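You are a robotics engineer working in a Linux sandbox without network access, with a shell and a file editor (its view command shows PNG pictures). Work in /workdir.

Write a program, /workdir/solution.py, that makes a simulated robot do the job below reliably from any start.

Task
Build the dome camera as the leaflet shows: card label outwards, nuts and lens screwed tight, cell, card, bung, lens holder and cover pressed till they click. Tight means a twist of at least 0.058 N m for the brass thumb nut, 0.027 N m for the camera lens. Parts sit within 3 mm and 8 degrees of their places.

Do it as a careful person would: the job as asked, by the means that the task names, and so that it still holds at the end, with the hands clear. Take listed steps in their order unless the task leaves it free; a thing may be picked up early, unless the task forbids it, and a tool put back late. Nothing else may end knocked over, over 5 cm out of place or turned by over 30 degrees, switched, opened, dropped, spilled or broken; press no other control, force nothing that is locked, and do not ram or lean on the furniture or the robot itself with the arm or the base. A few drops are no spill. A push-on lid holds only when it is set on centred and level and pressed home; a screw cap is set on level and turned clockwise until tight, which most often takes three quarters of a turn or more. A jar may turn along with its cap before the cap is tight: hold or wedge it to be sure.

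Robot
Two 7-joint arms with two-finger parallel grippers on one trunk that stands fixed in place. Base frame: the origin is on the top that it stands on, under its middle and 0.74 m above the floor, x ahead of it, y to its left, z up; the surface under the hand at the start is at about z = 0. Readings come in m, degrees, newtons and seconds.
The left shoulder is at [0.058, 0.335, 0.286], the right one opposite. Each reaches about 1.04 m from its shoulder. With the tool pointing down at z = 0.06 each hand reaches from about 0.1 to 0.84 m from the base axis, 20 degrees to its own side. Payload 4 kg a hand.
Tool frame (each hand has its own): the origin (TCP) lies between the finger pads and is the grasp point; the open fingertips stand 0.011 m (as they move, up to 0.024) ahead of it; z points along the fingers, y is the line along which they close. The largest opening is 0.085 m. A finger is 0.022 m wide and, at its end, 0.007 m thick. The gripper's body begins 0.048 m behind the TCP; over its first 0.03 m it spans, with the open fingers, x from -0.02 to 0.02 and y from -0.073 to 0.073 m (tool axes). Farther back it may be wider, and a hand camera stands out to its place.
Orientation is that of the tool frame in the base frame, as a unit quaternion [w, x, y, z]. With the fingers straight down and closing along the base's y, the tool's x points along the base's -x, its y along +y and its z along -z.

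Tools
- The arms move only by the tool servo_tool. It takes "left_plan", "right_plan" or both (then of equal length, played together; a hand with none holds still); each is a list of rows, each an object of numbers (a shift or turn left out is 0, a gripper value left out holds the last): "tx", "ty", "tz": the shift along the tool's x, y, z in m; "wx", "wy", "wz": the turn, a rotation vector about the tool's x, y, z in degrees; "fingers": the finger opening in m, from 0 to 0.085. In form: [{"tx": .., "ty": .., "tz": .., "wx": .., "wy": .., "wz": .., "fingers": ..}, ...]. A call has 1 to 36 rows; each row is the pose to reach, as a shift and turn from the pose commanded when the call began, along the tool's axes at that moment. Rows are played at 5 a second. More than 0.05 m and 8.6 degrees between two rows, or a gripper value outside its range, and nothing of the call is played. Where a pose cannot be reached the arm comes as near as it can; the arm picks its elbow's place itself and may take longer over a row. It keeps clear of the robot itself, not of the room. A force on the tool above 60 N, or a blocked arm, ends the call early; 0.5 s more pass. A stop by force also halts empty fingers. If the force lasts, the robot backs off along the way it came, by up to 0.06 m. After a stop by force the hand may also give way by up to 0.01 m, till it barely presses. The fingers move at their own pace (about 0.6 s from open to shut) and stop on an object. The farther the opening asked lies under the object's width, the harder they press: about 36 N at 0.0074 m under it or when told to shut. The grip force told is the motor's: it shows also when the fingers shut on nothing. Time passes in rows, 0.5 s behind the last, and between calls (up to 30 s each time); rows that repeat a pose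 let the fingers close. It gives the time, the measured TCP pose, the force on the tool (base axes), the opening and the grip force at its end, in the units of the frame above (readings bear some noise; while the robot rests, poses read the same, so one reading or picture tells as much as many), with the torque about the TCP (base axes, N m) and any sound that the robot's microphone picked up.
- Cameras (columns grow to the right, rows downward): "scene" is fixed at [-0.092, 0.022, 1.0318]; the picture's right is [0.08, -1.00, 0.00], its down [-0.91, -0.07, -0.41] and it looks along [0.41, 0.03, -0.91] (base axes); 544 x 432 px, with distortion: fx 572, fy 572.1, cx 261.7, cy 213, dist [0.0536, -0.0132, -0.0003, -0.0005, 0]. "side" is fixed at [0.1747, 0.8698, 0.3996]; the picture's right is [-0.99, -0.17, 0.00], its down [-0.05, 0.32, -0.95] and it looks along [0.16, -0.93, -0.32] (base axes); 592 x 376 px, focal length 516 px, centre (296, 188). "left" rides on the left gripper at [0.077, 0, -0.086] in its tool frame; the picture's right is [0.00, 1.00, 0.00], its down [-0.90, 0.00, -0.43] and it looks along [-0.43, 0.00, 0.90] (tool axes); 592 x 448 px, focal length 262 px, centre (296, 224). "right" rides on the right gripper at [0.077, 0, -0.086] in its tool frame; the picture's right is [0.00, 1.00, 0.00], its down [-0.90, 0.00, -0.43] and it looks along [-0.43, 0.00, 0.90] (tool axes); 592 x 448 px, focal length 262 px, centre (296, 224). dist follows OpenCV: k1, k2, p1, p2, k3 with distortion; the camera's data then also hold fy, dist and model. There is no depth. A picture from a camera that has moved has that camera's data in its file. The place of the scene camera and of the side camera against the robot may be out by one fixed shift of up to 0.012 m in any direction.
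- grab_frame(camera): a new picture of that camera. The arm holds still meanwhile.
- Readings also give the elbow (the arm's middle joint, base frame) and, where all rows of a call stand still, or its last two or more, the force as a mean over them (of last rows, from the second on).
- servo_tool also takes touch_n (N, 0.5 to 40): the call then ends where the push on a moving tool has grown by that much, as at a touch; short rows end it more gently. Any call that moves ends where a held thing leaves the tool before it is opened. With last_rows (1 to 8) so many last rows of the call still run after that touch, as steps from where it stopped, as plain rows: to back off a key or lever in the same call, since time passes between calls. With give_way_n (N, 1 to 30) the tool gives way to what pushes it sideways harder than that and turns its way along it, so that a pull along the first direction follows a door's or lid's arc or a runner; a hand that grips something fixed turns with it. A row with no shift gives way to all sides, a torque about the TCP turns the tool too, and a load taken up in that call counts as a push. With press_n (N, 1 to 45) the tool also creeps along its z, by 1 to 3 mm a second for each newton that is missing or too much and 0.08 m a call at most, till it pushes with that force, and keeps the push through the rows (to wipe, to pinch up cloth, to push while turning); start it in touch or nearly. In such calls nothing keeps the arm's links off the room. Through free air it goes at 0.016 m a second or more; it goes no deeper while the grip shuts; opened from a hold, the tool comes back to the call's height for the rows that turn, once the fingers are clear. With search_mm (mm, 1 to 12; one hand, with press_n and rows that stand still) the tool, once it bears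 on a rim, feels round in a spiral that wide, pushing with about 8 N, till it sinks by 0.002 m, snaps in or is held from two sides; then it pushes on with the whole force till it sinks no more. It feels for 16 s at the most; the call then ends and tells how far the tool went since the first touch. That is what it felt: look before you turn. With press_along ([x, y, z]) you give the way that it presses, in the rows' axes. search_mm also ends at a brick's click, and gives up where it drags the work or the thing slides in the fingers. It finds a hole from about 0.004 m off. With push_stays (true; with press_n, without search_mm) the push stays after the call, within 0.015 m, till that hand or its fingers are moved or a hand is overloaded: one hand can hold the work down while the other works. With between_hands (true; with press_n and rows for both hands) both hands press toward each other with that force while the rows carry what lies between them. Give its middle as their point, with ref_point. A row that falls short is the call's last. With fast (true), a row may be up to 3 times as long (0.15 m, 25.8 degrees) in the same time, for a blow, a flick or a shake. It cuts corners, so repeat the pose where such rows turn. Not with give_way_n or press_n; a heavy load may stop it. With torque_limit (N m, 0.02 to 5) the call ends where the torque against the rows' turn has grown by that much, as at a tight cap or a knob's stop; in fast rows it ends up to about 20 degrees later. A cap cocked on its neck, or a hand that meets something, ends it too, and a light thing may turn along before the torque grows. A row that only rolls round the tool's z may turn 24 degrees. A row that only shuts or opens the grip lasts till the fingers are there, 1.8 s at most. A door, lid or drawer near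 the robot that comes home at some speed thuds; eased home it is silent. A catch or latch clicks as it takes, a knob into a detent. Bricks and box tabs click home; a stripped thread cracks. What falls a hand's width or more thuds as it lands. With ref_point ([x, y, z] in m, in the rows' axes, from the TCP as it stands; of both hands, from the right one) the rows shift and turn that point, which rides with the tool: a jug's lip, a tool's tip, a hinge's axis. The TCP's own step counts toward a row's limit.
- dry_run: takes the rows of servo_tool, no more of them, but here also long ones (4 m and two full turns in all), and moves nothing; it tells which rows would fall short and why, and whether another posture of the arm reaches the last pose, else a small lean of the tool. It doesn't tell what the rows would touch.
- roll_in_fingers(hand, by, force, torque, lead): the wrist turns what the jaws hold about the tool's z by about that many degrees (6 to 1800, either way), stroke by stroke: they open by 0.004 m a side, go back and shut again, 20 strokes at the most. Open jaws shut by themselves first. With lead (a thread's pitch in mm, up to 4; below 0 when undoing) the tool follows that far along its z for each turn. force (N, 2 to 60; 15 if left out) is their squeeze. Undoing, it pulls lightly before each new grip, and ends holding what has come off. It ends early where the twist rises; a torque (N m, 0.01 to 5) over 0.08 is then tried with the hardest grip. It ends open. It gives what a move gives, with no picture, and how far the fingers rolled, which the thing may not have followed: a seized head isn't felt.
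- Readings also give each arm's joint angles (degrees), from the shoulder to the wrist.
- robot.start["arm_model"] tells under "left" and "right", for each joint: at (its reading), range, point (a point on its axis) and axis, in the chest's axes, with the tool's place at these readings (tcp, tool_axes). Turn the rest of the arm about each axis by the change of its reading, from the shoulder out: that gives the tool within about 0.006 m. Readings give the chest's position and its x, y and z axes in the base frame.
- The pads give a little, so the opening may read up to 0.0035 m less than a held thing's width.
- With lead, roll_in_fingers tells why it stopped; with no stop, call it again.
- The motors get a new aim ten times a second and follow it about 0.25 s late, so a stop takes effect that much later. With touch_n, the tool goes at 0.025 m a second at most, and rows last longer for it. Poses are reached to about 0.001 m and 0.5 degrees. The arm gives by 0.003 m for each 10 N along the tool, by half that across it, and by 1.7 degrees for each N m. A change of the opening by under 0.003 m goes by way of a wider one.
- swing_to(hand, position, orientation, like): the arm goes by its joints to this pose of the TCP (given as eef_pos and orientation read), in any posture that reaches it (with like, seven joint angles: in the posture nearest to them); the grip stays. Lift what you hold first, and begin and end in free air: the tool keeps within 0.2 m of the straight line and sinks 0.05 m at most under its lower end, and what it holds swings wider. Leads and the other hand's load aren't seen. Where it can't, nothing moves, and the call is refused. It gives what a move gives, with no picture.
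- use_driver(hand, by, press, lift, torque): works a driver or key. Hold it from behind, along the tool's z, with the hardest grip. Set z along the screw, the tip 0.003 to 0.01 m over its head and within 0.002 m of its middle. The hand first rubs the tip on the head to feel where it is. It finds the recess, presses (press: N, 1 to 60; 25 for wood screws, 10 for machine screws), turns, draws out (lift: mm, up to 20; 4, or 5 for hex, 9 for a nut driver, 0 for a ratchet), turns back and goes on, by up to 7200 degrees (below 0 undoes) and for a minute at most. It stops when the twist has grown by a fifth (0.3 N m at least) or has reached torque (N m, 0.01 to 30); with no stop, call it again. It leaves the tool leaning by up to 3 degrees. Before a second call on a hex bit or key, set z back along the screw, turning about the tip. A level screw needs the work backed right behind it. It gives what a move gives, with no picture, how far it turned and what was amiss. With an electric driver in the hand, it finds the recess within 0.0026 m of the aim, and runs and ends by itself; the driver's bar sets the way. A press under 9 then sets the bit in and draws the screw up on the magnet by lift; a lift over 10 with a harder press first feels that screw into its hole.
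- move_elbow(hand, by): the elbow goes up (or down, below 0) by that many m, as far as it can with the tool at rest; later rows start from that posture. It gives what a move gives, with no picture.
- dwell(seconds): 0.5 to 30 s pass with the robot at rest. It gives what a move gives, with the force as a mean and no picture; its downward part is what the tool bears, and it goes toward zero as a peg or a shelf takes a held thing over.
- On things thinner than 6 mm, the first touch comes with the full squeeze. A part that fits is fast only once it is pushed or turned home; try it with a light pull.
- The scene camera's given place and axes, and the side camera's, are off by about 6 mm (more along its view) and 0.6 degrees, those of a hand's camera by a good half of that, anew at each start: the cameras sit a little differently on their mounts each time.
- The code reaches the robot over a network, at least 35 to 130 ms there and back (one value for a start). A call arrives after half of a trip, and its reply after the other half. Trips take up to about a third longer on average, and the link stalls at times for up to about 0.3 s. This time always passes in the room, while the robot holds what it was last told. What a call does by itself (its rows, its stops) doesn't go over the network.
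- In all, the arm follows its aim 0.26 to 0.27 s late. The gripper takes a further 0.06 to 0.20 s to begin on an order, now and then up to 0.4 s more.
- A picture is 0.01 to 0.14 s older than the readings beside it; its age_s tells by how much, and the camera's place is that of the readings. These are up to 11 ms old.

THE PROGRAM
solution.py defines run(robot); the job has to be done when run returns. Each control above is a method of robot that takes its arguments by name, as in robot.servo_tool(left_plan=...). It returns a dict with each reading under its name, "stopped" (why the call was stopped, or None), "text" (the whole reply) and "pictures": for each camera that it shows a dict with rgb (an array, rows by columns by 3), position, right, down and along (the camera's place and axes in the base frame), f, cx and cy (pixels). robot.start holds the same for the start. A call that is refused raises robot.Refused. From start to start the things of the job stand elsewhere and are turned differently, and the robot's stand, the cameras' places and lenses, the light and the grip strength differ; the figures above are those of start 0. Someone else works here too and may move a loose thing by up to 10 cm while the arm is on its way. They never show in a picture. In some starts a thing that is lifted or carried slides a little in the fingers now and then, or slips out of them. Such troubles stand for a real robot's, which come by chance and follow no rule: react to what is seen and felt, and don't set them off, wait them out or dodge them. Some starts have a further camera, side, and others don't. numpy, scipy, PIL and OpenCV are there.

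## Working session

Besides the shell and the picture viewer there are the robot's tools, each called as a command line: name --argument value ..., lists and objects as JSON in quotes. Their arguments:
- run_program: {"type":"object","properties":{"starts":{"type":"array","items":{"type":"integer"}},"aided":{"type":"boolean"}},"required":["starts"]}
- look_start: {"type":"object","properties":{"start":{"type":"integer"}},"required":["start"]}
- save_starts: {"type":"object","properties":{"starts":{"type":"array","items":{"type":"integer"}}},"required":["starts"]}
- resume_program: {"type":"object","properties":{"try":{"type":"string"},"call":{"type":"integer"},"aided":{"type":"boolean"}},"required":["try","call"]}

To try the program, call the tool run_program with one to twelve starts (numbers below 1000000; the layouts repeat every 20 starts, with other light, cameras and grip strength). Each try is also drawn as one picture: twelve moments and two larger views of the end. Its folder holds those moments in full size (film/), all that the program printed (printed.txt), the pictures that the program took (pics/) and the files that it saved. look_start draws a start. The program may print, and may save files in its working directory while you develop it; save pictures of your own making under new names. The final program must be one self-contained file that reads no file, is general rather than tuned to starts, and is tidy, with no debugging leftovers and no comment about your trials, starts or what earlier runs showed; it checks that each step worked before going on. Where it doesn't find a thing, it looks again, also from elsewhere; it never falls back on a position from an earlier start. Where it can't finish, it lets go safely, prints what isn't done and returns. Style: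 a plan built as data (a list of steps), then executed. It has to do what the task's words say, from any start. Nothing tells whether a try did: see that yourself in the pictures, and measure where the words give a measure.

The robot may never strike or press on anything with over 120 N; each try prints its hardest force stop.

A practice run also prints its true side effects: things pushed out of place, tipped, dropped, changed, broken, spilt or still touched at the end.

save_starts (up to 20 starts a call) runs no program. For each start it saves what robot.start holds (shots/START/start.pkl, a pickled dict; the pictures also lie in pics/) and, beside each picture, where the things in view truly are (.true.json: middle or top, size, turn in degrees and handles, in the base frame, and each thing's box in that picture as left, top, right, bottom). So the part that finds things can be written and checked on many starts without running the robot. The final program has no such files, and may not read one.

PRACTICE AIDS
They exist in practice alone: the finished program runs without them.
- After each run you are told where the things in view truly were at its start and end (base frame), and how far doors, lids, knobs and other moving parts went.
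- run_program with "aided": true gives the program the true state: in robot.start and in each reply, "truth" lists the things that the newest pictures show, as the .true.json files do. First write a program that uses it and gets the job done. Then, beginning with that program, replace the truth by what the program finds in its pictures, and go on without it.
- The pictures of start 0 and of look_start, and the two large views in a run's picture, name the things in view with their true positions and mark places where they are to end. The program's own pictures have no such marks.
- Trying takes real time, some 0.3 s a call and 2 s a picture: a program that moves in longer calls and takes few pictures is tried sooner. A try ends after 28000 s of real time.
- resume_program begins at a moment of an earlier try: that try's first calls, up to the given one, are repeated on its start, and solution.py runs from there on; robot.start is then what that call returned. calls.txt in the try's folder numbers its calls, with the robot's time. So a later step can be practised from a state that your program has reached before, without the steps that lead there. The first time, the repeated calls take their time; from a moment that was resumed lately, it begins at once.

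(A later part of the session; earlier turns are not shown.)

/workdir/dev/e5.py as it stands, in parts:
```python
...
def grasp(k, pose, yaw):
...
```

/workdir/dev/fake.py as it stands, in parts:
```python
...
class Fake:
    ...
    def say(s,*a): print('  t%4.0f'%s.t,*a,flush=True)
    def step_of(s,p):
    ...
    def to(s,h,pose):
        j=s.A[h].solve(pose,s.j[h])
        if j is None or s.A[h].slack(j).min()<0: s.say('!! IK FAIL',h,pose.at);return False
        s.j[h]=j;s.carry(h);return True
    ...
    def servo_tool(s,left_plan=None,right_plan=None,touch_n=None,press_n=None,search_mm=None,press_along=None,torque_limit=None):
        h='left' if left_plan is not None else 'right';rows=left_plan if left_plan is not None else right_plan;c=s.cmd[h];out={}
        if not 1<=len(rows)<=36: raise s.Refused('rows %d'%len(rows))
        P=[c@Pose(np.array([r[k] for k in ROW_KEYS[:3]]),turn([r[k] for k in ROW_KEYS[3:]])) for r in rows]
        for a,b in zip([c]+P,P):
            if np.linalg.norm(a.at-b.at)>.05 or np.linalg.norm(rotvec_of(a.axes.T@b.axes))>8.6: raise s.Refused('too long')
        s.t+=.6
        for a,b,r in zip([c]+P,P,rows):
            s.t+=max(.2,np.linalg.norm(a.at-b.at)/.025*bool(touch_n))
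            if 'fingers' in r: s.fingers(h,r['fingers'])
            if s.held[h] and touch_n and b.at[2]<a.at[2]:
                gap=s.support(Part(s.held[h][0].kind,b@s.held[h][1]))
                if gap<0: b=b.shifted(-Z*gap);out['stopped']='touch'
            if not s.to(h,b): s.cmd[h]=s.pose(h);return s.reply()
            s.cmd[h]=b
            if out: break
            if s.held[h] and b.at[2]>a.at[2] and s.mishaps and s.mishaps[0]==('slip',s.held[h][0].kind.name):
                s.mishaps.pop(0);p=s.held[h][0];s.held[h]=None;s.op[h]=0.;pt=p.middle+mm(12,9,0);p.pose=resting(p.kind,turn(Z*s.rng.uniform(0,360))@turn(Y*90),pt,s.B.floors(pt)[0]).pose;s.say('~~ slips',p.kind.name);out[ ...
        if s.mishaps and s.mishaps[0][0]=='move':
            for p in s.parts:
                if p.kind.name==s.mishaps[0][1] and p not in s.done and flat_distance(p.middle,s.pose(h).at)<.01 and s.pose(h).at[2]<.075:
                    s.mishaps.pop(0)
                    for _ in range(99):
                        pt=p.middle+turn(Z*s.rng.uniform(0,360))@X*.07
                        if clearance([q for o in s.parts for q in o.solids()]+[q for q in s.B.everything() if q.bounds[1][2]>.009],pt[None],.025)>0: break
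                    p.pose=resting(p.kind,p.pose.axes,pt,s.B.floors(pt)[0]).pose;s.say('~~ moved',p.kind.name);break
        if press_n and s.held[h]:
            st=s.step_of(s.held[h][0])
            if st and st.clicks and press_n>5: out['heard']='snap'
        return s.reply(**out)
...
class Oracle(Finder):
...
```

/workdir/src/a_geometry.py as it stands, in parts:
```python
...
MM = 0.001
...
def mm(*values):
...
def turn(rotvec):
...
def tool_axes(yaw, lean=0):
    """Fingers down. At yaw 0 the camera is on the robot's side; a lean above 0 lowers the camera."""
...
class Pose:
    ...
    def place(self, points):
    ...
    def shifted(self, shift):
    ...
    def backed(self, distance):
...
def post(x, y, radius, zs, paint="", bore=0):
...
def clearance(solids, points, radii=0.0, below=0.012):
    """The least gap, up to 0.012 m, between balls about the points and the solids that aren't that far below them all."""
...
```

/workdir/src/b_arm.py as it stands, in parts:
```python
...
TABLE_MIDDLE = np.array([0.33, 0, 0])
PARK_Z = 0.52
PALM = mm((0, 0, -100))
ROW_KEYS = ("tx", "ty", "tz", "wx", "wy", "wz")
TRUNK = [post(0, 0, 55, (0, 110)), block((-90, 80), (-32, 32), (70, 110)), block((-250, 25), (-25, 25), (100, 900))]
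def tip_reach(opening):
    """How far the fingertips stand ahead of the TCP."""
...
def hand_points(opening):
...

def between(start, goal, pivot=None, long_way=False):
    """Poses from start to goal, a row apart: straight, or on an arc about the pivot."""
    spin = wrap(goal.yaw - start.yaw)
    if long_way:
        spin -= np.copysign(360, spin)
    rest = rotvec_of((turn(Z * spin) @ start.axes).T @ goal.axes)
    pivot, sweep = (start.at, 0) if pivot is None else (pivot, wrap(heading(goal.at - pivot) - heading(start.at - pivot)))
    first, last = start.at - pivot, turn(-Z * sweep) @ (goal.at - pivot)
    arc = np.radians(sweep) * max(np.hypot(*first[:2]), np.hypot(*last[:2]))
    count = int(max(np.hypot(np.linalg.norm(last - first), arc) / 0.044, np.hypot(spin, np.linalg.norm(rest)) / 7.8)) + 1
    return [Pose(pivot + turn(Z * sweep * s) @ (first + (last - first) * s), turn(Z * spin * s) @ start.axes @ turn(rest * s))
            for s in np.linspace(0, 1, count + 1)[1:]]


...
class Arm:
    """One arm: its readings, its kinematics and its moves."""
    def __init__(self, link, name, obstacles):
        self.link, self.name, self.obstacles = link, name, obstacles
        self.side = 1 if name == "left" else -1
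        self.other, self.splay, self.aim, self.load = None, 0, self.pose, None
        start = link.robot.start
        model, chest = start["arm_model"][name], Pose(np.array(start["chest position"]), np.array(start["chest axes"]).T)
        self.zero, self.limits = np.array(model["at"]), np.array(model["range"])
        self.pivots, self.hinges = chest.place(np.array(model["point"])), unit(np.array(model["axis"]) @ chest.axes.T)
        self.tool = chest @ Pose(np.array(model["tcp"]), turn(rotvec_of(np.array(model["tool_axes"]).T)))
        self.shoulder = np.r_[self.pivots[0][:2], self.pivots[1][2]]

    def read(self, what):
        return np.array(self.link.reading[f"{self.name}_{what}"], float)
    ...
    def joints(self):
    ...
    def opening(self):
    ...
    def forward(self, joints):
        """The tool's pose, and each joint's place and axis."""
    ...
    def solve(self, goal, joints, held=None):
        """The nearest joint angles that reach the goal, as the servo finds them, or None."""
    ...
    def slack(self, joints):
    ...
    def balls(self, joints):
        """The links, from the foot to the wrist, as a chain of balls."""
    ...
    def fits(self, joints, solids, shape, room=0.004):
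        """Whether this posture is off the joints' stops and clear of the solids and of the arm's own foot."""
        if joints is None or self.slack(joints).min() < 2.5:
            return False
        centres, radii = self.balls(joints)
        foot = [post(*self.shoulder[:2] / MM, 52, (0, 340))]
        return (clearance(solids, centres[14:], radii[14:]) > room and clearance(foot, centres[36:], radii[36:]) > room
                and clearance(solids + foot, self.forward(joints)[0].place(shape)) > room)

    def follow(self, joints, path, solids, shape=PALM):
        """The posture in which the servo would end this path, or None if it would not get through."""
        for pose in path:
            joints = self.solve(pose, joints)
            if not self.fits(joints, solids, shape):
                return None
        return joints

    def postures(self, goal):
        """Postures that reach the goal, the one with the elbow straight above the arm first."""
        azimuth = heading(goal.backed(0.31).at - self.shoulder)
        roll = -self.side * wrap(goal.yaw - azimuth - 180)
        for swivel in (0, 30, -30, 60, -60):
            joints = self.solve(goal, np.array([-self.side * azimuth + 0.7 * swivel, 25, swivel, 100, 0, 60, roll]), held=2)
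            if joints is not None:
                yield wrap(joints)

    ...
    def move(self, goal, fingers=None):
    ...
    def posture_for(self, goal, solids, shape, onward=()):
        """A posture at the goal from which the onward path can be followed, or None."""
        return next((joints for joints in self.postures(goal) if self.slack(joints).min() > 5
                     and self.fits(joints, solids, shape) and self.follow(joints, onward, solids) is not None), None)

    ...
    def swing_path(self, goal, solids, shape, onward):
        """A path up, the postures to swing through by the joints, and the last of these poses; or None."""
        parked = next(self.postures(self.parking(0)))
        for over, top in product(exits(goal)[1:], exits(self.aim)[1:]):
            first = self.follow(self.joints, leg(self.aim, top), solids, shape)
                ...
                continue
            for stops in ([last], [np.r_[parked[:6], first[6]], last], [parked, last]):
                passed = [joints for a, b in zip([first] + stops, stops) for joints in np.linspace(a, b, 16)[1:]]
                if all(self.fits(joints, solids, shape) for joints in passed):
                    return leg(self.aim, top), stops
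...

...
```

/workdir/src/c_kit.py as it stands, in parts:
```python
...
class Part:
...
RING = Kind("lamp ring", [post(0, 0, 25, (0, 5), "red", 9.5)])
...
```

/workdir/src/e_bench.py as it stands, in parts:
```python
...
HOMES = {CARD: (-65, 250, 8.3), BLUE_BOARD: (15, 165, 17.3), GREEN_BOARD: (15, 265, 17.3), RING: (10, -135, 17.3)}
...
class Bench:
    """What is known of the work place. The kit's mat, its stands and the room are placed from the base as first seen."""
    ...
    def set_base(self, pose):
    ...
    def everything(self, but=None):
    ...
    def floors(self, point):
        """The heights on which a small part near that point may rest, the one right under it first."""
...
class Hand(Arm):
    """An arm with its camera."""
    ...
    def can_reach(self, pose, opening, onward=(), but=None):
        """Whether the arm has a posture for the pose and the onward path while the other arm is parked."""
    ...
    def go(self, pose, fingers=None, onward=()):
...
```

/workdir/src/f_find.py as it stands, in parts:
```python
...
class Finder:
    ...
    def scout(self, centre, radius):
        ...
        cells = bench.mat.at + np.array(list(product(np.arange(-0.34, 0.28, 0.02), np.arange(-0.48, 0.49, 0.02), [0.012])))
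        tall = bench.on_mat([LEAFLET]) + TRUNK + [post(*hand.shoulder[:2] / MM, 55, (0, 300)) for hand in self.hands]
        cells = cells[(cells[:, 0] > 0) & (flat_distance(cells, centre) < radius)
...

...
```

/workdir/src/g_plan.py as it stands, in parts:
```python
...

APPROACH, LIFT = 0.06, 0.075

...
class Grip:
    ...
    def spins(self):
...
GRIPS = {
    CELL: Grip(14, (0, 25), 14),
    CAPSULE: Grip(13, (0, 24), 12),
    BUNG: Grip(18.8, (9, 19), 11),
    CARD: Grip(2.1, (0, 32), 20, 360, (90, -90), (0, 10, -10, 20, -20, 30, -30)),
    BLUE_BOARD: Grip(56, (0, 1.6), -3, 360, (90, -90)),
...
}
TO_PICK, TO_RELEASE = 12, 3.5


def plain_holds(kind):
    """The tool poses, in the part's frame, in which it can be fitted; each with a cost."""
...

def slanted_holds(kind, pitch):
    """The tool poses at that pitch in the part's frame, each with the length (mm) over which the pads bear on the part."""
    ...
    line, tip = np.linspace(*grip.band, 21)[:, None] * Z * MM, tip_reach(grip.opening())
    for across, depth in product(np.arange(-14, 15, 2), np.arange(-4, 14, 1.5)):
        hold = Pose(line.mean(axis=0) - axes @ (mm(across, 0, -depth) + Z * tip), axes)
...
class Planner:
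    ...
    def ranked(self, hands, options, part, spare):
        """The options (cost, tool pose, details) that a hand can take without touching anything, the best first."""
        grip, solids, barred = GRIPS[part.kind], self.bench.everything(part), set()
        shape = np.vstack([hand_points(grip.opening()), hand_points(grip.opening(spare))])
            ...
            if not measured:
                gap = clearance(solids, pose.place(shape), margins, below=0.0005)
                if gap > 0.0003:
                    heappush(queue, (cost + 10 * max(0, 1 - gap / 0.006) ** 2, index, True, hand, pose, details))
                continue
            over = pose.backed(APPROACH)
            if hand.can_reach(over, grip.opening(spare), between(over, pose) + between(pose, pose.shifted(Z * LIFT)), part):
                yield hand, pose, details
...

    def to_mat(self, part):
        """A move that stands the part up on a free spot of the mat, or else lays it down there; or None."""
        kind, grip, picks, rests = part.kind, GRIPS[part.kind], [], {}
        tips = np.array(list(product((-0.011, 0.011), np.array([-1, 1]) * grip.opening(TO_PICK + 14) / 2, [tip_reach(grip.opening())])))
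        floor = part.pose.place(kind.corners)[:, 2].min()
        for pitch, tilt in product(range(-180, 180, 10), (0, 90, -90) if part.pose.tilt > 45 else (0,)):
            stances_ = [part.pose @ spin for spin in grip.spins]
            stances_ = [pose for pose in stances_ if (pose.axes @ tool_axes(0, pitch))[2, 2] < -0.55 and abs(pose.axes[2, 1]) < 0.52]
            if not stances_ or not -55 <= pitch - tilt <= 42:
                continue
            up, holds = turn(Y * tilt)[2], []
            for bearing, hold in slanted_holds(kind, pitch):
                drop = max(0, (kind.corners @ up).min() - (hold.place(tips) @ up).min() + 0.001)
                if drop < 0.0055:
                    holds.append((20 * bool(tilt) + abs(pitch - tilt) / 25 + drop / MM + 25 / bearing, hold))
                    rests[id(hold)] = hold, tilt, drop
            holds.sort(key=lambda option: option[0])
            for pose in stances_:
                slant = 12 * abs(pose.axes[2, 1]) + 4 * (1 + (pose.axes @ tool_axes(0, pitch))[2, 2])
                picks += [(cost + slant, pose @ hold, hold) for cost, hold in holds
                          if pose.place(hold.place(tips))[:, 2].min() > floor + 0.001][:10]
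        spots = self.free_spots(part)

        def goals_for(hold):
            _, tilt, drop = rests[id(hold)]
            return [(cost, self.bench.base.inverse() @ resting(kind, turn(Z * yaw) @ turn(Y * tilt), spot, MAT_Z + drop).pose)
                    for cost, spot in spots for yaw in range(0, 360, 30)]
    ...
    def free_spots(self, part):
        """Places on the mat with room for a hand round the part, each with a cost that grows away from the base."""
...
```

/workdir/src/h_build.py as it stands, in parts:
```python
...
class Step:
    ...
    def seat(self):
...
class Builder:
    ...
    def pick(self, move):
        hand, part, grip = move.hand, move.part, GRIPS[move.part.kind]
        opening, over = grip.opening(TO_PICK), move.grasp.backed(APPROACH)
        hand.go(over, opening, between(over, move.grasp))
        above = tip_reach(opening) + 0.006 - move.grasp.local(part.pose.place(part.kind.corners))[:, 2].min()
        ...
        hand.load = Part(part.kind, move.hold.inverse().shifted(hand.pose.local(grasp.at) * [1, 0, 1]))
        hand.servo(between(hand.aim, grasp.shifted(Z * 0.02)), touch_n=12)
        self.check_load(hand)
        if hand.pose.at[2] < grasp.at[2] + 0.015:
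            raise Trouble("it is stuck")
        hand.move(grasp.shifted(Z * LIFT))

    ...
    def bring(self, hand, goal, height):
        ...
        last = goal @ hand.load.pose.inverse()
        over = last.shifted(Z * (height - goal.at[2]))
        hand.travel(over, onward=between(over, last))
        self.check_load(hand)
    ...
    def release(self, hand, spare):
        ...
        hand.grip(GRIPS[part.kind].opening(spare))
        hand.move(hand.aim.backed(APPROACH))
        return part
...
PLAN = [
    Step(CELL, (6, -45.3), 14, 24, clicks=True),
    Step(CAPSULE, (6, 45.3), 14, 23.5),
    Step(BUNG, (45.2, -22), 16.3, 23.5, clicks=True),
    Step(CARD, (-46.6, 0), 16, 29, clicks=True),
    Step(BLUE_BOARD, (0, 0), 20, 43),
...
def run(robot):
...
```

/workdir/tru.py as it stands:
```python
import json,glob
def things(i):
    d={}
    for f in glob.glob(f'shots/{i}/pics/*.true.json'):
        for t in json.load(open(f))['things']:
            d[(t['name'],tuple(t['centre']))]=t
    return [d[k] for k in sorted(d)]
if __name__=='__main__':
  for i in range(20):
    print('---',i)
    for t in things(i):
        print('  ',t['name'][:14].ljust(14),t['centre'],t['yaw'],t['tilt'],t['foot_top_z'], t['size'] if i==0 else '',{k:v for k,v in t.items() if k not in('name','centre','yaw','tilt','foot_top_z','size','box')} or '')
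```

```bash
cd /workdir; cat > dev/t8.py <<'EOF'
from fake import *
b=Bench();b.set_base(Pose(mm(320,30,0)))
for st in PLAN:
    g=GRIPS[st.kind];out=[]
    shape=np.vstack([hand_points(g.opening()),hand_points(g.opening(TO_RELEASE))]);margins=np.clip((-0.02-shape[:,2])*0.15,0,0.008)
    for c,h in plain_holds(st.kind)[:24 if st.kind is RING else 1]:
        for sp in g.spins[:12]:
            p=b.base@st.seat@sp@h;out.append(clearance(b.everything(),p.place(shape),margins,below=.0005)*1e3)
    print(st.kind.name,np.round(out[:12],1))
    b.fitted.append(Part(st.kind,st.seat))
EOF
cd dev; python t8.py
```

```text
cell [12.  11.8 10.7 11.9 10.8 11.4 12.  12.  12.  12.  12.  12. ]
capsule [12.  12.  12.  12.  12.  12.  12.  12.  11.8 12.  11.6 12. ]
bung [11.9  8.2  5.   6.4  5.6  6.4 10.7 12.  12.  12.  12.  12. ]
card [12.]
blue board [0.2]
spacer [ 2.   4.1  4.1  4.   3.5  3.   0.   0.4  0.7  0.7  0.7 -0.6]
spacer [ 2.  -0.6  0.7  0.7  0.7  0.4  0.   3.   3.5  4.   4.1  4.1]
spacer [ 3.   0.4 -2.  -4.2 -4.2 -2.4 -1.  -2.4 -4.2 -4.2 -2.   0.4]
green board [1.]
nut [5.1 5.1 5.1 4.3 4.5 4.9 3.5 5.1 5.1 5.1 5.1 5.1]
nut [5.1 5.1 5.1 5.1 5.1 5.1 3.5 4.9 4.5 4.3 5.1 5.1]
nut [5.1 5.1 5.1 5.1 5.1 5.1 5.1 5.1 5.1 5.1 5.1 5.1]
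lens holder [ 2.3 -2.   2.3 -2. ]
lamp ring [ 3.5 -1.  -1.  -1.  -1.  -1.  -1.  -1.  -1.  -1.  -1.  -1. ]
lens [12. 12. 12. 12. 12. 12. 12. 12. 12. 12. 12. 12.]
collar [5.6 5.6 5.6 5.6 5.6 5.6 5.6 5.6 5.6 5.6 5.6 5.6]
cover [11. 11. 11. 11. 11. 11. 11. 11. 11. 11. 11. 11.]
```

```bash
cd /workdir; sed -i 's/TO_PICK, TO_RELEASE = 12, 3.5/TO_PICK, TO_RELEASE = 12, 3/' src/g_plan.py; (python dev/fake.py plan 0 1 2 3 4 5 6 7 8 9 > v/p0.txt 2>&1 &) ; timeout 560 python dev/fake.py plan 10 11 12 13 14 15 16 17 18 19 > v/p1.txt 2>&1; sleep 15; grep -hvE "FIT|tool tilt 0 part tilt 0" v/p0.txt v/p1.txt | cut -c1-200
```

```text
=== layout 0 [0.32 0.03 0.  ]
Stopped, because no hand can take hold of the nut. Not fitted: nut, lens holder, lamp ring, lens, collar, cover.
--- done 11 sim 617 cpu 35 pics 0
=== layout 1 [ 0.27 -0.02  0.  ]
Trying the cell again: the right arm has no clear way to its goal.
Trying the cell again: the right arm has no clear way to its goal.
The dome camera is built.
--- done 17 sim 1122 cpu 20 pics 0
=== layout 2 [ 0.32 -0.02  0.  ]
  t 858 GRIP lens holder right bear 8.6 dy 0.0 tool tilt 10 part tilt 0
  t 874 SET lens holder tilt 0 drop 0.0 tool tilt 10 [ 0.0999 -0.06    0.018 ]
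The dome camera is built.
--- done 17 sim 1163 cpu 27 pics 0
  (made up nut )
=== layout 3 [ 0.27 -0.12  0.  ]
  t  76 GRIP bung right bear 10.0 dy -0.0 tool tilt 10 part tilt 0
  t  87 SET bung tilt 0 drop 0.0 tool tilt 10 [0.1    0.06   0.0175]
  t 157 GRIP spacer right bear 9.7 dy -0.0 tool tilt 30 part tilt 0
  t 159 !! HIT right fixture -7.3 [0.0946 0.0162 0.1032]
  t 167 SET spacer tilt 0 drop 0.0 tool tilt 30 [-0.08   0.09   0.014]
  t 680 GRIP nut left bear 7.1 dy -0.0 tool tilt 20 part tilt 0
  t 692 SET nut tilt 0 drop -0.0 tool tilt 20 [0.07  0.09  0.013]
Trying the lamp ring again: the right arm has no clear way to its goal.
Trying the lamp ring again: the right arm has no clear way to its goal.
Trying the lamp ring again: the right arm has no clear way to its goal.
Trying the lamp ring again: the right arm has no clear way to its goal.
Trying the lamp ring again: the right arm has no clear way to its goal.
Trying the lamp ring again: the right arm has no clear way to its goal.
Trying the lamp ring again: the right arm has no clear way to its goal.
Trying the lamp ring again: the right arm has no clear way to its goal.
Trying the lamp ring again: the right arm has no clear way to its goal.
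Trying the lamp ring again: the right arm has no clear way to its goal.
Trying the lamp ring again: the right arm has no clear way to its goal.
Trying the lamp ring again: the right arm has no clear way to its goal.
Stopped, because the lamp ring does not go into its place. Not fitted: lamp ring, lens, collar, cover.
--- done 13 sim 926 cpu 53 pics 0
=== layout 4 [ 0.32 -0.07  0.  ]
Trying the nut again: the left arm has no clear way to its goal.
Trying the nut again: the left arm has no clear way to its goal.
Trying the nut again: the left arm has no clear way to its goal.
The dome camera is built.
--- done 17 sim 1128 cpu 14 pics 0
=== layout 5 [0.32 0.03 0.  ]
  t 119 GRIP spacer right bear 9.1 dy 0.0 tool tilt 10 part tilt 0
  t 131 SET spacer tilt 0 drop 0.0 tool tilt 10 [ 0.07  -0.09   0.014]
  t 850 GRIP lens holder left bear 7.1 dy 0.0 tool tilt 20 part tilt 0
  t 863 SET lens holder tilt 0 drop 0.0 tool tilt 20 [ 0.1002 -0.0601  0.018 ]
The dome camera is built.
--- done 17 sim 1154 cpu 15 pics 0
=== layout 6 [ 0.27 -0.12  0.  ]
Stopped, because the right arm has no clear way to its goal. Not fitted: cell, capsule, bung, card, blue board, spacer, spacer, spacer, green board, nut, nut, nut, lens holder, lamp ring, lens, collar
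--- done 0 sim 2 cpu 1 pics 0
=== layout 7 [ 0.32 -0.02  0.  ]
Stopped, because the right arm has no clear way to its goal. Not fitted: cell, capsule, bung, card, blue board, spacer, spacer, spacer, green board, nut, nut, nut, lens holder, lamp ring, lens, collar
--- done 0 sim 2 cpu 1 pics 0
=== layout 8 [0.32 0.03 0.  ]
The dome camera is built.
--- done 17 sim 1134 cpu 12 pics 0
=== layout 9 [ 0.32 -0.02  0.  ]
  t  16 !! HIT right other arm -3.7 [0.0994 0.2516 0.0269]
  t  18 GRIP cell right bear 23.8 dy 0.1 tool tilt 10 part tilt 0
  t  20 !! HIT right other arm -2.7 [0.0993 0.2517 0.0744]
  t  31 SET cell tilt 0 drop 0.2 tool tilt 10 [ 0.0701 -0.0901  0.0209]
  t 867 GRIP lens holder right bear 7.1 dy -0.0 tool tilt 20 part tilt 0
  t 879 SET lens holder tilt 0 drop 0.0 tool tilt 20 [ 0.1003 -0.0599  0.018 ]
  t 924 GRIP lens right bear 13.5 dy -0.0 tool tilt 10 part tilt 0
  t 940 SET lens tilt 0 drop 0.0 tool tilt 10 [0.0999 0.06   0.0185]
The dome camera is built.
--- done 17 sim 1208 cpu 25 pics 0
=== layout 10 [ 0.27 -0.02  0.  ]
  t  55 GRIP bung left bear 10.0 dy 0.0 tool tilt 30 part tilt 0
  t  69 SET bung tilt 0 drop 0.0 tool tilt 30 [-0.0801  0.0901  0.0175]
  t 161 SET spacer tilt 0 drop 0.0 tool tilt 0 [ 0.0699 -0.0901  0.014 ]
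Trying the nut again: the right arm has no clear way to its goal.
  t 250 GRIP nut right bear 8.6 dy -0.0 tool tilt 10 part tilt 0
  t 262 SET nut tilt 0 drop 0.0 tool tilt 10 [ 0.07  -0.09   0.013]
  t 695 GRIP nut left bear 6.2 dy 0.2 tool tilt 40 part tilt 90
  t 710 SET nut tilt 90 drop -0.0 tool tilt 40 [0.1    0.06   0.0147]
  t 718 GRIP nut left bear 10.0 dy -0.0 tool tilt 0 part tilt 90
  t 728 SET nut tilt 90 drop 0.0 tool tilt 0 [0.07   0.09   0.0148]
  t 735 GRIP nut left bear 10.0 dy -0.0 tool tilt 0 part tilt 90
  t 745 SET nut tilt 90 drop 0.0 tool tilt 0 [0.07   0.09   0.0148]
  t 752 GRIP nut left bear 10.0 dy -0.0 tool tilt 0 part tilt 90
  t 762 SET nut tilt 90 drop 0.0 tool tilt 0 [0.07   0.09   0.0148]
  t 769 GRIP nut left bear 10.0 dy -0.0 tool tilt 0 part tilt 90
  t 779 SET nut tilt 90 drop 0.0 tool tilt 0 [0.07   0.09   0.0148]
  t 786 GRIP nut left bear 10.0 dy -0.0 tool tilt 0 part tilt 90
  t 796 SET nut tilt 90 drop 0.0 tool tilt 0 [0.07   0.09   0.0148]
  t 803 GRIP nut left bear 10.0 dy -0.0 tool tilt 0 part tilt 90
  t 813 SET nut tilt 90 drop 0.0 tool tilt 0 [0.07   0.09   0.0148]
  t 820 GRIP nut left bear 10.0 dy -0.0 tool tilt 0 part tilt 90
  t 830 SET nut tilt 90 drop 0.0 tool tilt 0 [0.07   0.09   0.0148]
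  t 837 GRIP nut left bear 10.0 dy -0.0 tool tilt 0 part tilt 90
  t 847 SET nut tilt 90 drop 0.0 tool tilt 0 [0.07   0.09   0.0148]
  t 854 GRIP nut left bear 10.0 dy -0.0 tool tilt 0 part tilt 90
  t 864 SET nut tilt 90 drop 0.0 tool tilt 0 [0.07   0.09   0.0148]
  t 871 GRIP nut left bear 10.0 dy -0.0 tool tilt 0 part tilt 90
  t 881 SET nut tilt 90 drop 0.0 tool tilt 0 [0.07   0.09   0.0148]
  t 888 GRIP nut left bear 10.0 dy -0.0 tool tilt 0 part tilt 90
  t 898 SET nut tilt 90 drop 0.0 tool tilt 0 [0.07   0.09   0.0148]
Stopped, because the nut does not go into its place. Not fitted: nut, lens holder, lamp ring, lens, collar, cover.
--- done 11 sim 903 cpu 52 pics 0
=== layout 11 [ 0.32 -0.07  0.  ]
  t  45 GRIP capsule right bear 19.4 dy 0.1 tool tilt 10 part tilt 0
  t  58 SET capsule tilt 0 drop 0.0 tool tilt 10 [ 0.07   -0.0901  0.02  ]
  t 455 SET nut tilt 0 drop 0.0 tool tilt 0 [0.0699 0.0901 0.013 ]
  t 893 GRIP lens holder left bear 7.1 dy 0.0 tool tilt 20 part tilt 0
  t 908 SET lens holder tilt 0 drop 0.0 tool tilt 20 [0.0999 0.0601 0.018 ]
The dome camera is built.
--- done 17 sim 1205 cpu 43 pics 0
=== layout 12 [ 0.32 -0.02  0.  ]
  t 441 SET nut tilt 0 drop 0.0 tool tilt 0 [ 0.07  -0.09   0.013]
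  t1118 GRIP collar left bear 16.3 dy 0.0 tool tilt 0 part tilt 30
  t1129 SET collar tilt 0 drop 0.1 tool tilt 30 [-0.05    0.12    0.0171]
The dome camera is built.
--- done 17 sim 1177 cpu 29 pics 0
=== layout 13 [0.32 0.13 0.  ]
  t  18 GRIP cell left bear 22.6 dy 0.0 tool tilt 10 part tilt 0
  t  30 SET cell tilt 0 drop 0.0 tool tilt 10 [0.07   0.09   0.0207]
  t  76 GRIP bung left bear 10.0 dy 0.0 tool tilt 30 part tilt 0
  t  89 SET bung tilt 0 drop -0.0 tool tilt 30 [0.1    0.06   0.0175]
  t 126 GRIP card right bear 12.2 dy -0.0 tool tilt 10 part tilt 0
The dome camera is built.
--- done 17 sim 1191 cpu 28 pics 0
=== layout 14 [0.32 0.13 0.  ]
  t  52 !! HIT right other arm -3.7 [0.1537 0.3064 0.0303]
  t  54 GRIP bung right bear 10.0 dy -0.3 tool tilt 10 part tilt 0
  t  66 SET bung tilt 0 drop 0.0 tool tilt 10 [0.1001 0.0602 0.0175]
  t  93 GRIP card right bear 12.2 dy 0.1 tool tilt 10 part tilt 0
  t 134 !! HIT right other arm -3.5 [0.1145 0.2578 0.0432]
  t 138 GRIP spacer right bear 9.1 dy -0.2 tool tilt 10 part tilt 0
  t 140 !! HIT right other arm -5.4 [0.1117 0.258  0.0749]
  t 150 SET spacer tilt 0 drop 0.0 tool tilt 10 [ 0.0701 -0.0897  0.014 ]
  t1119 GRIP collar left bear 15.4 dy 0.0 tool tilt 20 part tilt 0
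  t1130 SET collar tilt 0 drop 0.0 tool tilt 20 [-0.05   0.12   0.017]
The dome camera is built.
--- done 17 sim 1182 cpu 25 pics 0
=== layout 15 [ 0.32 -0.07  0.  ]
Stopped, because the right arm has no clear way to its goal. Not fitted: cell, capsule, bung, card, blue board, spacer, spacer, spacer, green board, nut, nut, nut, lens holder, lamp ring, lens, collar
--- done 0 sim 2 cpu 1 pics 0
=== layout 16 [ 0.32 -0.17  0.  ]
  t  41 GRIP capsule left bear 18.3 dy 0.0 tool tilt 20 part tilt 0
  t  55 SET capsule tilt 0 drop 0.0 tool tilt 20 [0.0701 0.0899 0.02  ]
  t 236 GRIP nut right bear 8.6 dy -0.0 tool tilt 10 part tilt 0
  t 248 SET nut tilt 0 drop 0.0 tool tilt 10 [ 0.07  -0.09   0.013]
  t 888 GRIP lens holder right bear 7.1 dy -0.0 tool tilt 10 part tilt 0
  t 899 SET lens holder tilt 0 drop 0.0 tool tilt 10 [ 0.1   -0.06   0.018]
  t 944 GRIP lens right bear 7.1 dy -0.0 tool tilt 40 part tilt 180
  t 957 SET lens tilt 90 drop -0.0 tool tilt 50 [ 0.1    -0.06    0.0179]
  t 968 GRIP lens right bear 12.2 dy -0.3 tool tilt 40 part tilt 90
  t 982 SET lens tilt 0 drop 0.3 tool tilt 50 [ 0.0996 -0.06    0.0188]
The dome camera is built.
--- done 17 sim 1236 cpu 20 pics 0
  (made up nut )
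  (made up lens )
=== layout 17 [ 0.27 -0.02  0.  ]
  t   9 !! IK FAIL left [0.3194 0.3239 0.063 ]
Trying the cell again: the left arm did not get through: it fell short.
  t  48 GRIP capsule left bear 9.1 dy -0.0 tool tilt 50 part tilt 90
  t  63 SET capsule tilt 0 drop 0.0 tool tilt 40 [0.0701 0.0899 0.02  ]
  t 200 GRIP spacer right bear 9.1 dy -0.2 tool tilt 40 part tilt 90
  t 214 SET spacer tilt 90 drop -0.0 tool tilt 40 [0.07  0.09  0.014]
  t 222 GRIP spacer right bear 12.0 dy -0.1 tool tilt 0 part tilt 90
  t 235 SET spacer tilt 90 drop 0.0 tool tilt 0 [0.0699 0.0899 0.014 ]
  t 242 GRIP spacer right bear 12.0 dy -0.1 tool tilt 0 part tilt 90
  t 254 SET spacer tilt 90 drop 0.0 tool tilt 0 [0.0699 0.0899 0.014 ]
  t 261 GRIP spacer right bear 12.0 dy -0.1 tool tilt 0 part tilt 90
  t 274 SET spacer tilt 90 drop 0.0 tool tilt 0 [0.0699 0.0899 0.014 ]
  t 281 GRIP spacer right bear 12.0 dy -0.1 tool tilt 0 part tilt 90
  t 293 SET spacer tilt 90 drop 0.0 tool tilt 0 [0.0699 0.0899 0.014 ]
  t 300 GRIP spacer right bear 12.0 dy -0.1 tool tilt 0 part tilt 90
  t 313 SET spacer tilt 90 drop 0.0 tool tilt 0 [0.0699 0.0899 0.014 ]
  t 320 GRIP spacer right bear 12.0 dy -0.1 tool tilt 0 part tilt 90
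  t 332 SET spacer tilt 90 drop 0.0 tool tilt 0 [0.0699 0.0899 0.014 ]
  t 339 GRIP spacer right bear 12.0 dy -0.1 tool tilt 0 part tilt 90
  t 352 SET spacer tilt 90 drop 0.0 tool tilt 0 [0.0699 0.0899 0.014 ]
  t 359 GRIP spacer right bear 12.0 dy -0.1 tool tilt 0 part tilt 90
  t 372 SET spacer tilt 90 drop 0.0 tool tilt 0 [0.0699 0.0899 0.014 ]
  t 378 GRIP spacer right bear 12.0 dy -0.1 tool tilt 0 part tilt 90
  t 391 SET spacer tilt 90 drop 0.0 tool tilt 0 [0.0699 0.0899 0.014 ]
  t 398 GRIP spacer right bear 12.0 dy -0.1 tool tilt 0 part tilt 90
  t 411 SET spacer tilt 90 drop 0.0 tool tilt 0 [0.0699 0.0899 0.014 ]
  t 418 GRIP spacer right bear 12.0 dy -0.1 tool tilt 0 part tilt 90
  t 430 SET spacer tilt 90 drop 0.0 tool tilt 0 [0.0699 0.0899 0.014 ]
Stopped, because the spacer does not go into its place. Not fitted: spacer, green board, nut, nut, nut, lens holder, lamp ring, lens, collar, cover.
--- done 7 sim 436 cpu 21 pics 0
=== layout 18 [ 0.27 -0.12  0.  ]
  t  47 GRIP capsule right bear 21.7 dy -0.0 tool tilt 40 part tilt 0
  t  50 !! HIT right fixture -7.5 [0.0835 0.0325 0.0747]
  t  61 SET capsule tilt 0 drop -0.0 tool tilt 40 [-0.0801  0.0899  0.02  ]
  t 869 GRIP lens holder right bear 7.1 dy 0.0 tool tilt 20 part tilt 0
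  t 882 SET lens holder tilt 0 drop -0.0 tool tilt 20 [0.1   0.06  0.018]
The dome camera is built.
--- done 17 sim 1189 cpu 24 pics 0
=== layout 19 [ 0.32 -0.02  0.  ]
Stopped, because no hand can take hold of the nut. Not fitted: nut, lens holder, lamp ring, lens, collar, cover.
--- done 11 sim 622 cpu 19 pics 0
```

```bash
cd /workdir; python - <<'EOF'
p='src/b_arm.py'; s=open(p).read()
s=s.replace('''PALM = mm((0, 0, -100))
''','')
s=s.replace('''def between(start''','''def upper(shape):
    """The points of a hand's shape that lie behind the fingers."""
    return shape[shape[:, 2] < -0.04]


def between(start''')
s=s.replace("def follow(self, joints, path, solids, shape=PALM):","def follow(self, joints, path, solids, shape):")
s=s.replace("self.follow(joints, onward, solids) is not None","self.follow(joints, onward, solids, upper(shape)) is not None")
s=s.replace('''        self.shoulder = np.r_[self.pivots[0][:2], self.pivots[1][2]]
''','''        self.shoulder = np.r_[self.pivots[0][:2], self.pivots[1][2]]
        self.column = post(*self.shoulder[:2] / MM, 52, (0, 340))
''')
s=s.replace('''        foot = [post(*self.shoulder[:2] / MM, 52, (0, 340))]
        return (clearance(solids, centres[14:], radii[14:]) > room and clearance(foot, centres[36:], radii[36:]) > room
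                and clearance(solids + foot, self.forward(joints)[0].place(shape)) > room)''','''        return (clearance(solids, centres[14:], radii[14:]) > room and clearance([self.column], centres[36:], radii[36:]) > room
                and clearance(solids + [self.column], self.forward(joints)[0].place(shape)) > room)''')
s=s.replace("of the arm's own foot","of the arm's own column")
open(p,'w').write(s)
p='src/f_find.py'; s=open(p).read()
s=s.replace("[post(*hand.shoulder[:2] / MM, 55, (0, 300)) for hand in self.hands]","[hand.column for hand in self.hands]")
open(p,'w').write(s)
p='src/g_plan.py'; s=open(p).read()
s=s.replace("APPROACH, LIFT = 0.06, 0.075","APPROACH, LIFT = 0.06, 0.02")
s=s.replace("grip, solids, barred = GRIPS[part.kind], self.bench.everything(part), set()","grip, barred = GRIPS[part.kind], set()\n        solids = self.bench.everything(part) + [hand.column for hand in self.hands]")
s=s.replace('''                gap = clearance(solids, pose.place(shape), margins, below=0.0005)
''','''                gap = min(clearance(solids, pose.place(shape) + Z * rise, margins, below=0.0005) for rise in (0, LIFT))
''')
s=s.replace('''            over = pose.backed(APPROACH)
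            if hand.can_reach(over, grip.opening(spare), between(over, pose) + between(pose, pose.shifted(Z * LIFT)), part):''','''            over, lifted = pose.backed(APPROACH), pose.shifted(Z * LIFT)
            if hand.can_reach(over, grip.opening(spare), between(over, pose) + [lifted, lifted.backed(APPROACH)], part):''')
a=s.index("    def to_mat"); b=s.index("        spots = self.free_spots(part)")
s=s[:a]+'''    def to_mat(self, part):
        """A move that stands the part up on a free spot of the mat, or else lays it down there; or None.

        A stubby part may be let go at a tilt, from which it rights itself.
        """
        kind, grip, picks, rests = part.kind, GRIPS[part.kind], [], {}
        tips = np.array(list(product((-0.011, 0.011), np.array([-1, 1]) * grip.opening(TO_PICK + 14) / 2, [tip_reach(grip.opening())])))
        floor = part.pose.place(kind.corners)[:, 2].min()
        steady = 0.45 * np.degrees(np.arctan(kind.pieces[0].half[0] / (kind.height / 2)))
        tilts = [0] + [tilt for tilt in (10, -10, 20, -20, 90, -90) if part.pose.tilt > 45 and not steady < abs(tilt) < 90]
        for pitch in range(-180, 180, 10):
            fingers = tool_axes(0, pitch)[:, 2]
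            spun = [pose for pose in (part.pose @ spin for spin in grip.spins) if pose.axes[2] @ fingers < -0.55 and abs(pose.axes[2, 1]) < 0.52]
            for tilt in [tilt for tilt in tilts if spun and -55 <= pitch - tilt <= 42]:
                up, holds = turn(Y * tilt)[2], []
                for bearing, hold in slanted_holds(kind, pitch):
                    drop = max(0, (kind.corners @ up).min() - (hold.place(tips) @ up).min() + 0.001)
                    if drop < 0.0055:
                        holds.append((abs(tilt) ** 2 / 400 + abs(pitch - tilt) / 25 + drop / MM + 25 / bearing, hold))
                        rests[id(hold)] = hold, tilt, drop
                holds.sort(key=lambda option: option[0])
                for pose in spun:
                    slant = 12 * abs(pose.axes[2, 1]) + 4 * (1 + pose.axes[2] @ fingers)
                    picks += [(cost + slant, pose @ hold, hold) for cost, hold in holds
                              if pose.place(hold.place(tips))[:, 2].min() > floor + 0.001][:10]
'''+s[b:]
s=s.replace("np.arange(-14, 15, 2), np.arange(-4, 14, 1.5)","np.arange(-13.5, 14, 1.5), np.arange(-3, 12, 1.0)")
open(p,'w').write(s)
p='src/h_build.py'; s=open(p).read()
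s=s.replace("grasp.shifted(Z * 0.02)), touch_n=12)","grasp.shifted(Z * LIFT)), touch_n=12)")
s=s.replace("grasp.at[2] + 0.015:","grasp.at[2] + LIFT - 0.005:")
s=s.replace("hand.move(grasp.shifted(Z * LIFT))","hand.move(hand.aim.backed(APPROACH))")
open(p,'w').write(s)
EOF
cat > dev/t9.py <<'EOF'
from fake import *
import fake
fake.Finder=Oracle;Hand.look=lambda *a:None
def why(s,joints,solids,shape):
    if joints is None: return 'noik'
    if s.slack(joints).min()<2.5: return 'lim j%d'%(s.slack(joints).argmin()+1)
    c,r=s.balls(joints)
    for q in solids:
        if clearance([q],c[14:],r[14:])<.004: return 'link %s'%q.pose.at.round(2)
    if clearance([s.column],c[36:],r[36:])<.004: return 'wristcol'
    for q in solids+[s.column]:
        if clearance([q],s.forward(joints)[0].place(shape))<.004: return 'hand %s'%q.pose.at.round(2)
of=Arm.fits;ot=Arm.travel;W=[]
def fits(s,j,so,sh,room=.004):
    r=of(s,j,so,sh,room)
    if not r and W and W[0]: W.append(why(s,j,so,sh))
    return r
def travel(s,goal,fingers=None,onward=()):
    try: ot(s,goal,fingers,onward)
    except Trouble as e:
        if 'no clear' in str(e):
            W[:]=[1]
            try: ot(s,goal,fingers,onward)
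            except Trouble: pass
            from collections import Counter
            print('from',s.aim.at,round(s.aim.yaw),s.joints.round(),'to',goal.at,round(goal.yaw),'tilt',round(180-goal.tilt),'other',s.other.pose.at,Counter(W[1:]).most_common(7));W[:]=[]
        raise
Arm.fits=fits;Arm.travel=travel
for i in sys.argv[1:]:
    f=Fake(int(i));Oracle.fake=f;print('===',i);f.say=lambda *a:print(*a) if '!!' in a[0] else None;run(f)
EOF
cd dev; timeout 550 python t9.py 6 7 15 1 4 3 17 2>&1 | cut -c1-420 | awk '!s[$0]++' | head -50
```

```text
=== 6
from [ 0.4475 -0.3081  0.3293] 0 [-48.  34. -87.  89.  34.  90. 141.] to [ 0.2704 -0.515   0.52  ] -81 tilt 0 other [0.3402 0.3301 0.5201] [('lim j6', 10), ('lim j7', 10)]
Stopped, because the right arm has no clear way to its goal. Not fitted: cell, capsule, bung, card, blue board, spacer, spacer, spacer, green board, nut, nut, nut, lens holder, lamp ring, lens, collar, cover.
=== 7
from [ 0.4583 -0.2932  0.2578] 0 [-44.  42. -86.  96.  42.  83. 132.] to [ 0.327  -0.4149  0.52  ] -66 tilt 0 other [0.3362 0.3748 0.5201] [('lim j6', 10), ('lim j7', 10)]
=== 15
from [ 0.4624 -0.2856  0.2883] 0 [-42.  39. -85.  92.  39.  85. 135.] to [ 0.3053 -0.4649  0.52  ] -74 tilt 0 other [0.3401 0.33   0.5197] [('lim j6', 10), ('lim j7', 10)]
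=== 1
The dome camera is built.
=== 4
  (made up nut )
=== 3
  (made up lens )
=== 17
!! IK FAIL left [0.3194 0.3239 0.063 ]
Trying the cell again: the left arm did not get through: it fell short.
!! HIT right fixture -1.1 [0.3519 0.07   0.0311]
from [0.3059 0.07   0.0696] -180 [  90.   48.    2.  116.   77.   50. -158.] to [0.37   0.07   0.0965] -180 tilt 0 other [0.3364 0.3751 0.52  ] [('link [-0.11  0.    0.5 ]', 29)]
Trying the spacer again: the right arm has no clear way to its goal.
from [0.2599 0.07   0.1082] -180 [  94.   42.   -2.  115.   69.   56. -153.] to [0.37   0.07   0.0965] -135 tilt 0 other [0.3364 0.3751 0.52  ] [('link [-0.11  0.    0.5 ]', 29)]
from [0.2599 0.07   0.1082] -180 [  94.   42.   -2.  115.   69.   56. -153.] to [0.37   0.07   0.0965] -225 tilt 0 other [0.3364 0.3751 0.52  ] [('link [-0.11  0.    0.5 ]', 29)]
from [0.2599 0.07   0.1082] -180 [  94.   42.   -2.  115.   69.   56. -153.] to [0.37   0.07   0.0965] -90 tilt 0 other [0.3364 0.3751 0.52  ] [('link [-0.11  0.    0.5 ]', 29)]
from [0.2599 0.07   0.1082] -180 [  94.   42.   -2.  115.   69.   56. -153.] to [0.37   0.07   0.0965] -45 tilt 0 other [0.3364 0.3751 0.52  ] [('link [-0.11  0.    0.5 ]', 29)]
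from [0.2599 0.07   0.1082] -180 [  94.   42.   -2.  115.   69.   56. -153.] to [0.37   0.07   0.0965] 90 tilt 0 other [0.3364 0.3751 0.52  ] [('link [-0.11  0.    0.5 ]', 29)]
from [0.2599 0.07   0.1082] -180 [  94.   42.   -2.  115.   69.   56. -153.] to [0.37   0.07   0.0965] 0 tilt 0 other [0.3364 0.3751 0.52  ] [('link [-0.11  0.    0.5 ]', 29)]
from [0.2599 0.07   0.1082] -180 [  94.   42.   -2.  115.   69.   56. -153.] to [0.37   0.07   0.0965] 45 tilt 0 other [0.3364 0.3751 0.52  ] [('link [-0.11  0.    0.5 ]', 29)]
from [0.2599 0.07   0.1082] -180 [  94.   42.   -2.  115.   69.   56. -153.] to [ 0.3271 -0.4149  0.52  ] 22 tilt 0 other [0.3364 0.3751 0.52  ] [('link [-0.11  0.    0.5 ]', 29)]
Stopped, because the spacer does not go into its place. Not fitted: spacer, green board, nut, nut, nut, lens holder, lamp ring, lens, collar, cover.
```

```bash
cd /workdir; python - <<'EOF'
p='src/b_arm.py'; s=open(p).read()
a=s.index("    def fits("); b=s.index("    def postures")
s=s[:a]+'''    def room(self, joints, solids, shape):
        """The least gap that this posture leaves to the solids, to the arm's own column and to the joints' stops."""
        centres, radii = self.balls(joints)
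        return min(self.slack(joints).min() * ROOM / 2.5, clearance([self.column], centres[36:], radii[36:]),
                   clearance(solids, centres[14:], radii[14:]),
                   clearance(solids + [self.column], self.forward(joints)[0].place(shape)))

    def keeps_clear(self, postures, solids, shape):
        """Whether these postures leave room enough. From a cramped first one, it will do that they get no worse."""
        needed = -np.inf
        for joints in postures:
            room = -1 if joints is None else self.room(joints, solids, shape)
            if room < needed:
                return False
            needed = max(needed, min(ROOM, room - 0.001))
        return True

    def follow(self, joints, path, solids, shape):
        """The posture in which the servo would end this path, or None if it would not get through."""
        passed = [joints]

        def postures():
            yield joints
            for pose in path:
                passed.append(self.solve(pose, passed[-1]))
                yield passed[-1]

        return passed[-1] if self.keeps_clear(postures(), solids, shape) else None

'''+s[b:]
s=s.replace('''        return next((joints for joints in self.postures(goal) if self.slack(joints).min() > 5
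                     and self.fits(joints, solids, shape) and self.follow(joints, onward, solids, upper(shape)) is not None), None)''','''        return next((joints for joints in self.postures(goal) if self.room(joints, solids, shape) > 1.5 * ROOM
                     and self.follow(joints, onward, solids, upper(shape)) is not None), None)''')
s=s.replace('''                passed = [joints for a, b in zip([first] + stops, stops) for joints in np.linspace(a, b, 16)[1:]]
                if all(self.fits(joints, solids, shape) for joints in passed):''','''                if self.keeps_clear(np.vstack([np.linspace(a, b, 16) for a, b in zip([first] + stops, stops)]), solids, shape):''')
s=s.replace("PARK_Z = 0.52\n","PARK_Z = 0.52\nROOM = 0.004\n")
open(p,'w').write(s)
p='src/g_plan.py'; s=open(p).read()
s=s.replace('''            over, lifted = pose.backed(APPROACH), pose.shifted(Z * LIFT)
            if hand.can_reach(over, grip.opening(spare), between(over, pose) + [lifted, lifted.backed(APPROACH)], part):''','''            if hand.can_reach(pose.backed(APPROACH), grip.opening(spare), visit(pose), part):''')
s=s.replace('''def plain_holds''','''def visit(pose):
    """The way down to a pose and off again."""
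    lifted = pose.shifted(Z * LIFT)
    return [pose.backed(APPROACH / 2), pose, lifted, lifted.backed(APPROACH / 2), lifted.backed(APPROACH)]


def plain_holds''')
open(p,'w').write(s)
p='src/h_build.py'; s=open(p).read()
s=s.replace('''        opening, over = grip.opening(TO_PICK), move.grasp.backed(APPROACH)
        hand.go(over, opening, between(over, move.grasp))''','''        opening = grip.opening(TO_PICK)
        hand.go(move.grasp.backed(APPROACH), opening, visit(move.grasp))''')
s=s.replace('''        over = last.shifted(Z * (height - goal.at[2]))
        hand.travel(over, onward=between(over, last))''','''        hand.travel(last.shifted(Z * (height - goal.at[2])), onward=visit(last))''')
open(p,'w').write(s)
s=open('dev/t9.py').read()
s=s.replace('''of=Arm.fits;''','''of=Arm.room;''').replace('''def fits(s,j,so,sh,room=.004):
    r=of(s,j,so,sh,room)
    if not r and''','''def fits(s,j,so,sh):
    r=of(s,j,so,sh)
    if r<.004 and''').replace("Arm.fits=fits","Arm.room=fits")
open('dev/t9.py','w').write(s)
s=open('dev/fake.py').read()
s=s.replace("s.say('!! IK FAIL',h,pose.at)","s.say('!! IK FAIL',h,pose.at,s.j[h].round(),j)")
s=s.replace("                if gap<0: b=","                gap=min(gap,b.place(hand_points(s.op[h]))[:,2].min()-.008) if s.held[h][0].kind not in HOMES and not s.step_of(s.held[h][0]) and s.B.floors(b.at)[0]>0 else gap\n                if gap<0: b=")
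open('dev/fake.py','w').write(s)
EOF
cd dev; python -c "
from fake import *
f=Fake(0);print(f.A['left'].limits.T)"; (timeout 550 python t9.py 6 7 15 17 10 > ../v/p0.txt 2>&1 &); timeout 550 python t9.py  3 18 9 14 0 19 > ../v/p1.txt 2>&1; sleep 20; cat ../v/p0.txt ../v/p1.txt | cut -c1-420 | awk '!s[$0]++ || /built/' | head -50
```

```text
[[-175. -126. -175.    2. -175. -117. -175.]
 [ 175.  126.  175.  145.  175.  117.  175.]]
=== 6
The dome camera is built.
=== 7
The dome camera is built.
=== 15
The dome camera is built.
  (made up nut )
  (made up lens )
=== 17
!! IK FAIL left [0.3194 0.3239 0.063 ] [-137.  -24. -121.  135.  -35.   37.  165.] [-147.602   -29.6922 -132.466   138.5545  -48.4702   29.1828  177.7021]
Trying the cell again: the left arm did not get through: it fell short.
The dome camera is built.
=== 10
from [0.276  0.0253 0.1105] 75 [ 24.  32. -42. 115.  31.  44.  20.] to [0.1923 0.3087 0.0876] -219 tilt 30 other [ 0.3266 -0.4149  0.5197] [('lim j4', 56), ('lim j7', 9)]
Trying the bung again: the left arm has no clear way to its goal.
from [ 0.27   -0.0201  0.1104] -90 [ 33.  29. -32. 116.  23.  41.  12.] to [ 0.2815 -0.44    0.0855] -161 tilt 0 other [0.3361 0.3751 0.5198] [('lim j4', 55), ('lim j7', 10)]
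Trying the nut again: the right arm has no clear way to its goal.
from [ 0.1624 -0.1403  0.0726] -180 [  75.   68.  -55.   97.   85.  102. -161.] to [ 0.2515 -0.1402  0.0922] -180 tilt 20 other [ 0.3268 -0.4149  0.52  ] [('link [-0.11  0.    0.5 ]', 28)]
Trying the nut again: the left arm has no clear way to its goal.
from [ 0.1165 -0.1403  0.1112] -180 [  80.   65.  -58.   93.   80.  106. -161.] to [0.3361 0.3751 0.52  ] -31 tilt 0 other [ 0.3268 -0.4149  0.52  ] [('link [-0.11  0.    0.5 ]', 58), ('lim j7', 6)]
from [ 0.1165 -0.1403  0.1112] -180 [  80.   65.  -58.   93.   80.  106. -161.] to [ 0.2697 -0.1402  0.0808] 0 tilt 40 other [ 0.3268 -0.4149  0.52  ] [('link [-0.11  0.    0.5 ]', 58)]
from [ 0.1165 -0.1403  0.1112] -180 [  80.   65.  -58.   93.   80.  106. -161.] to [ 0.2515 -0.1402  0.0922] -180 tilt 20 other [ 0.3268 -0.4149  0.52  ] [('link [-0.11  0.    0.5 ]', 58)]
Stopped, because the nut does not go into its place. Not fitted: nut, lens holder, lamp ring, lens, collar, cover.
=== 3
The dome camera is built.
=== 18
The dome camera is built.
=== 9
The dome camera is built.
=== 14
The dome camera is built.
=== 0
Stopped, because no hand can take hold of the nut. Not fitted: nut, lens holder, lamp ring, lens, collar, cover.
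=== 19
```

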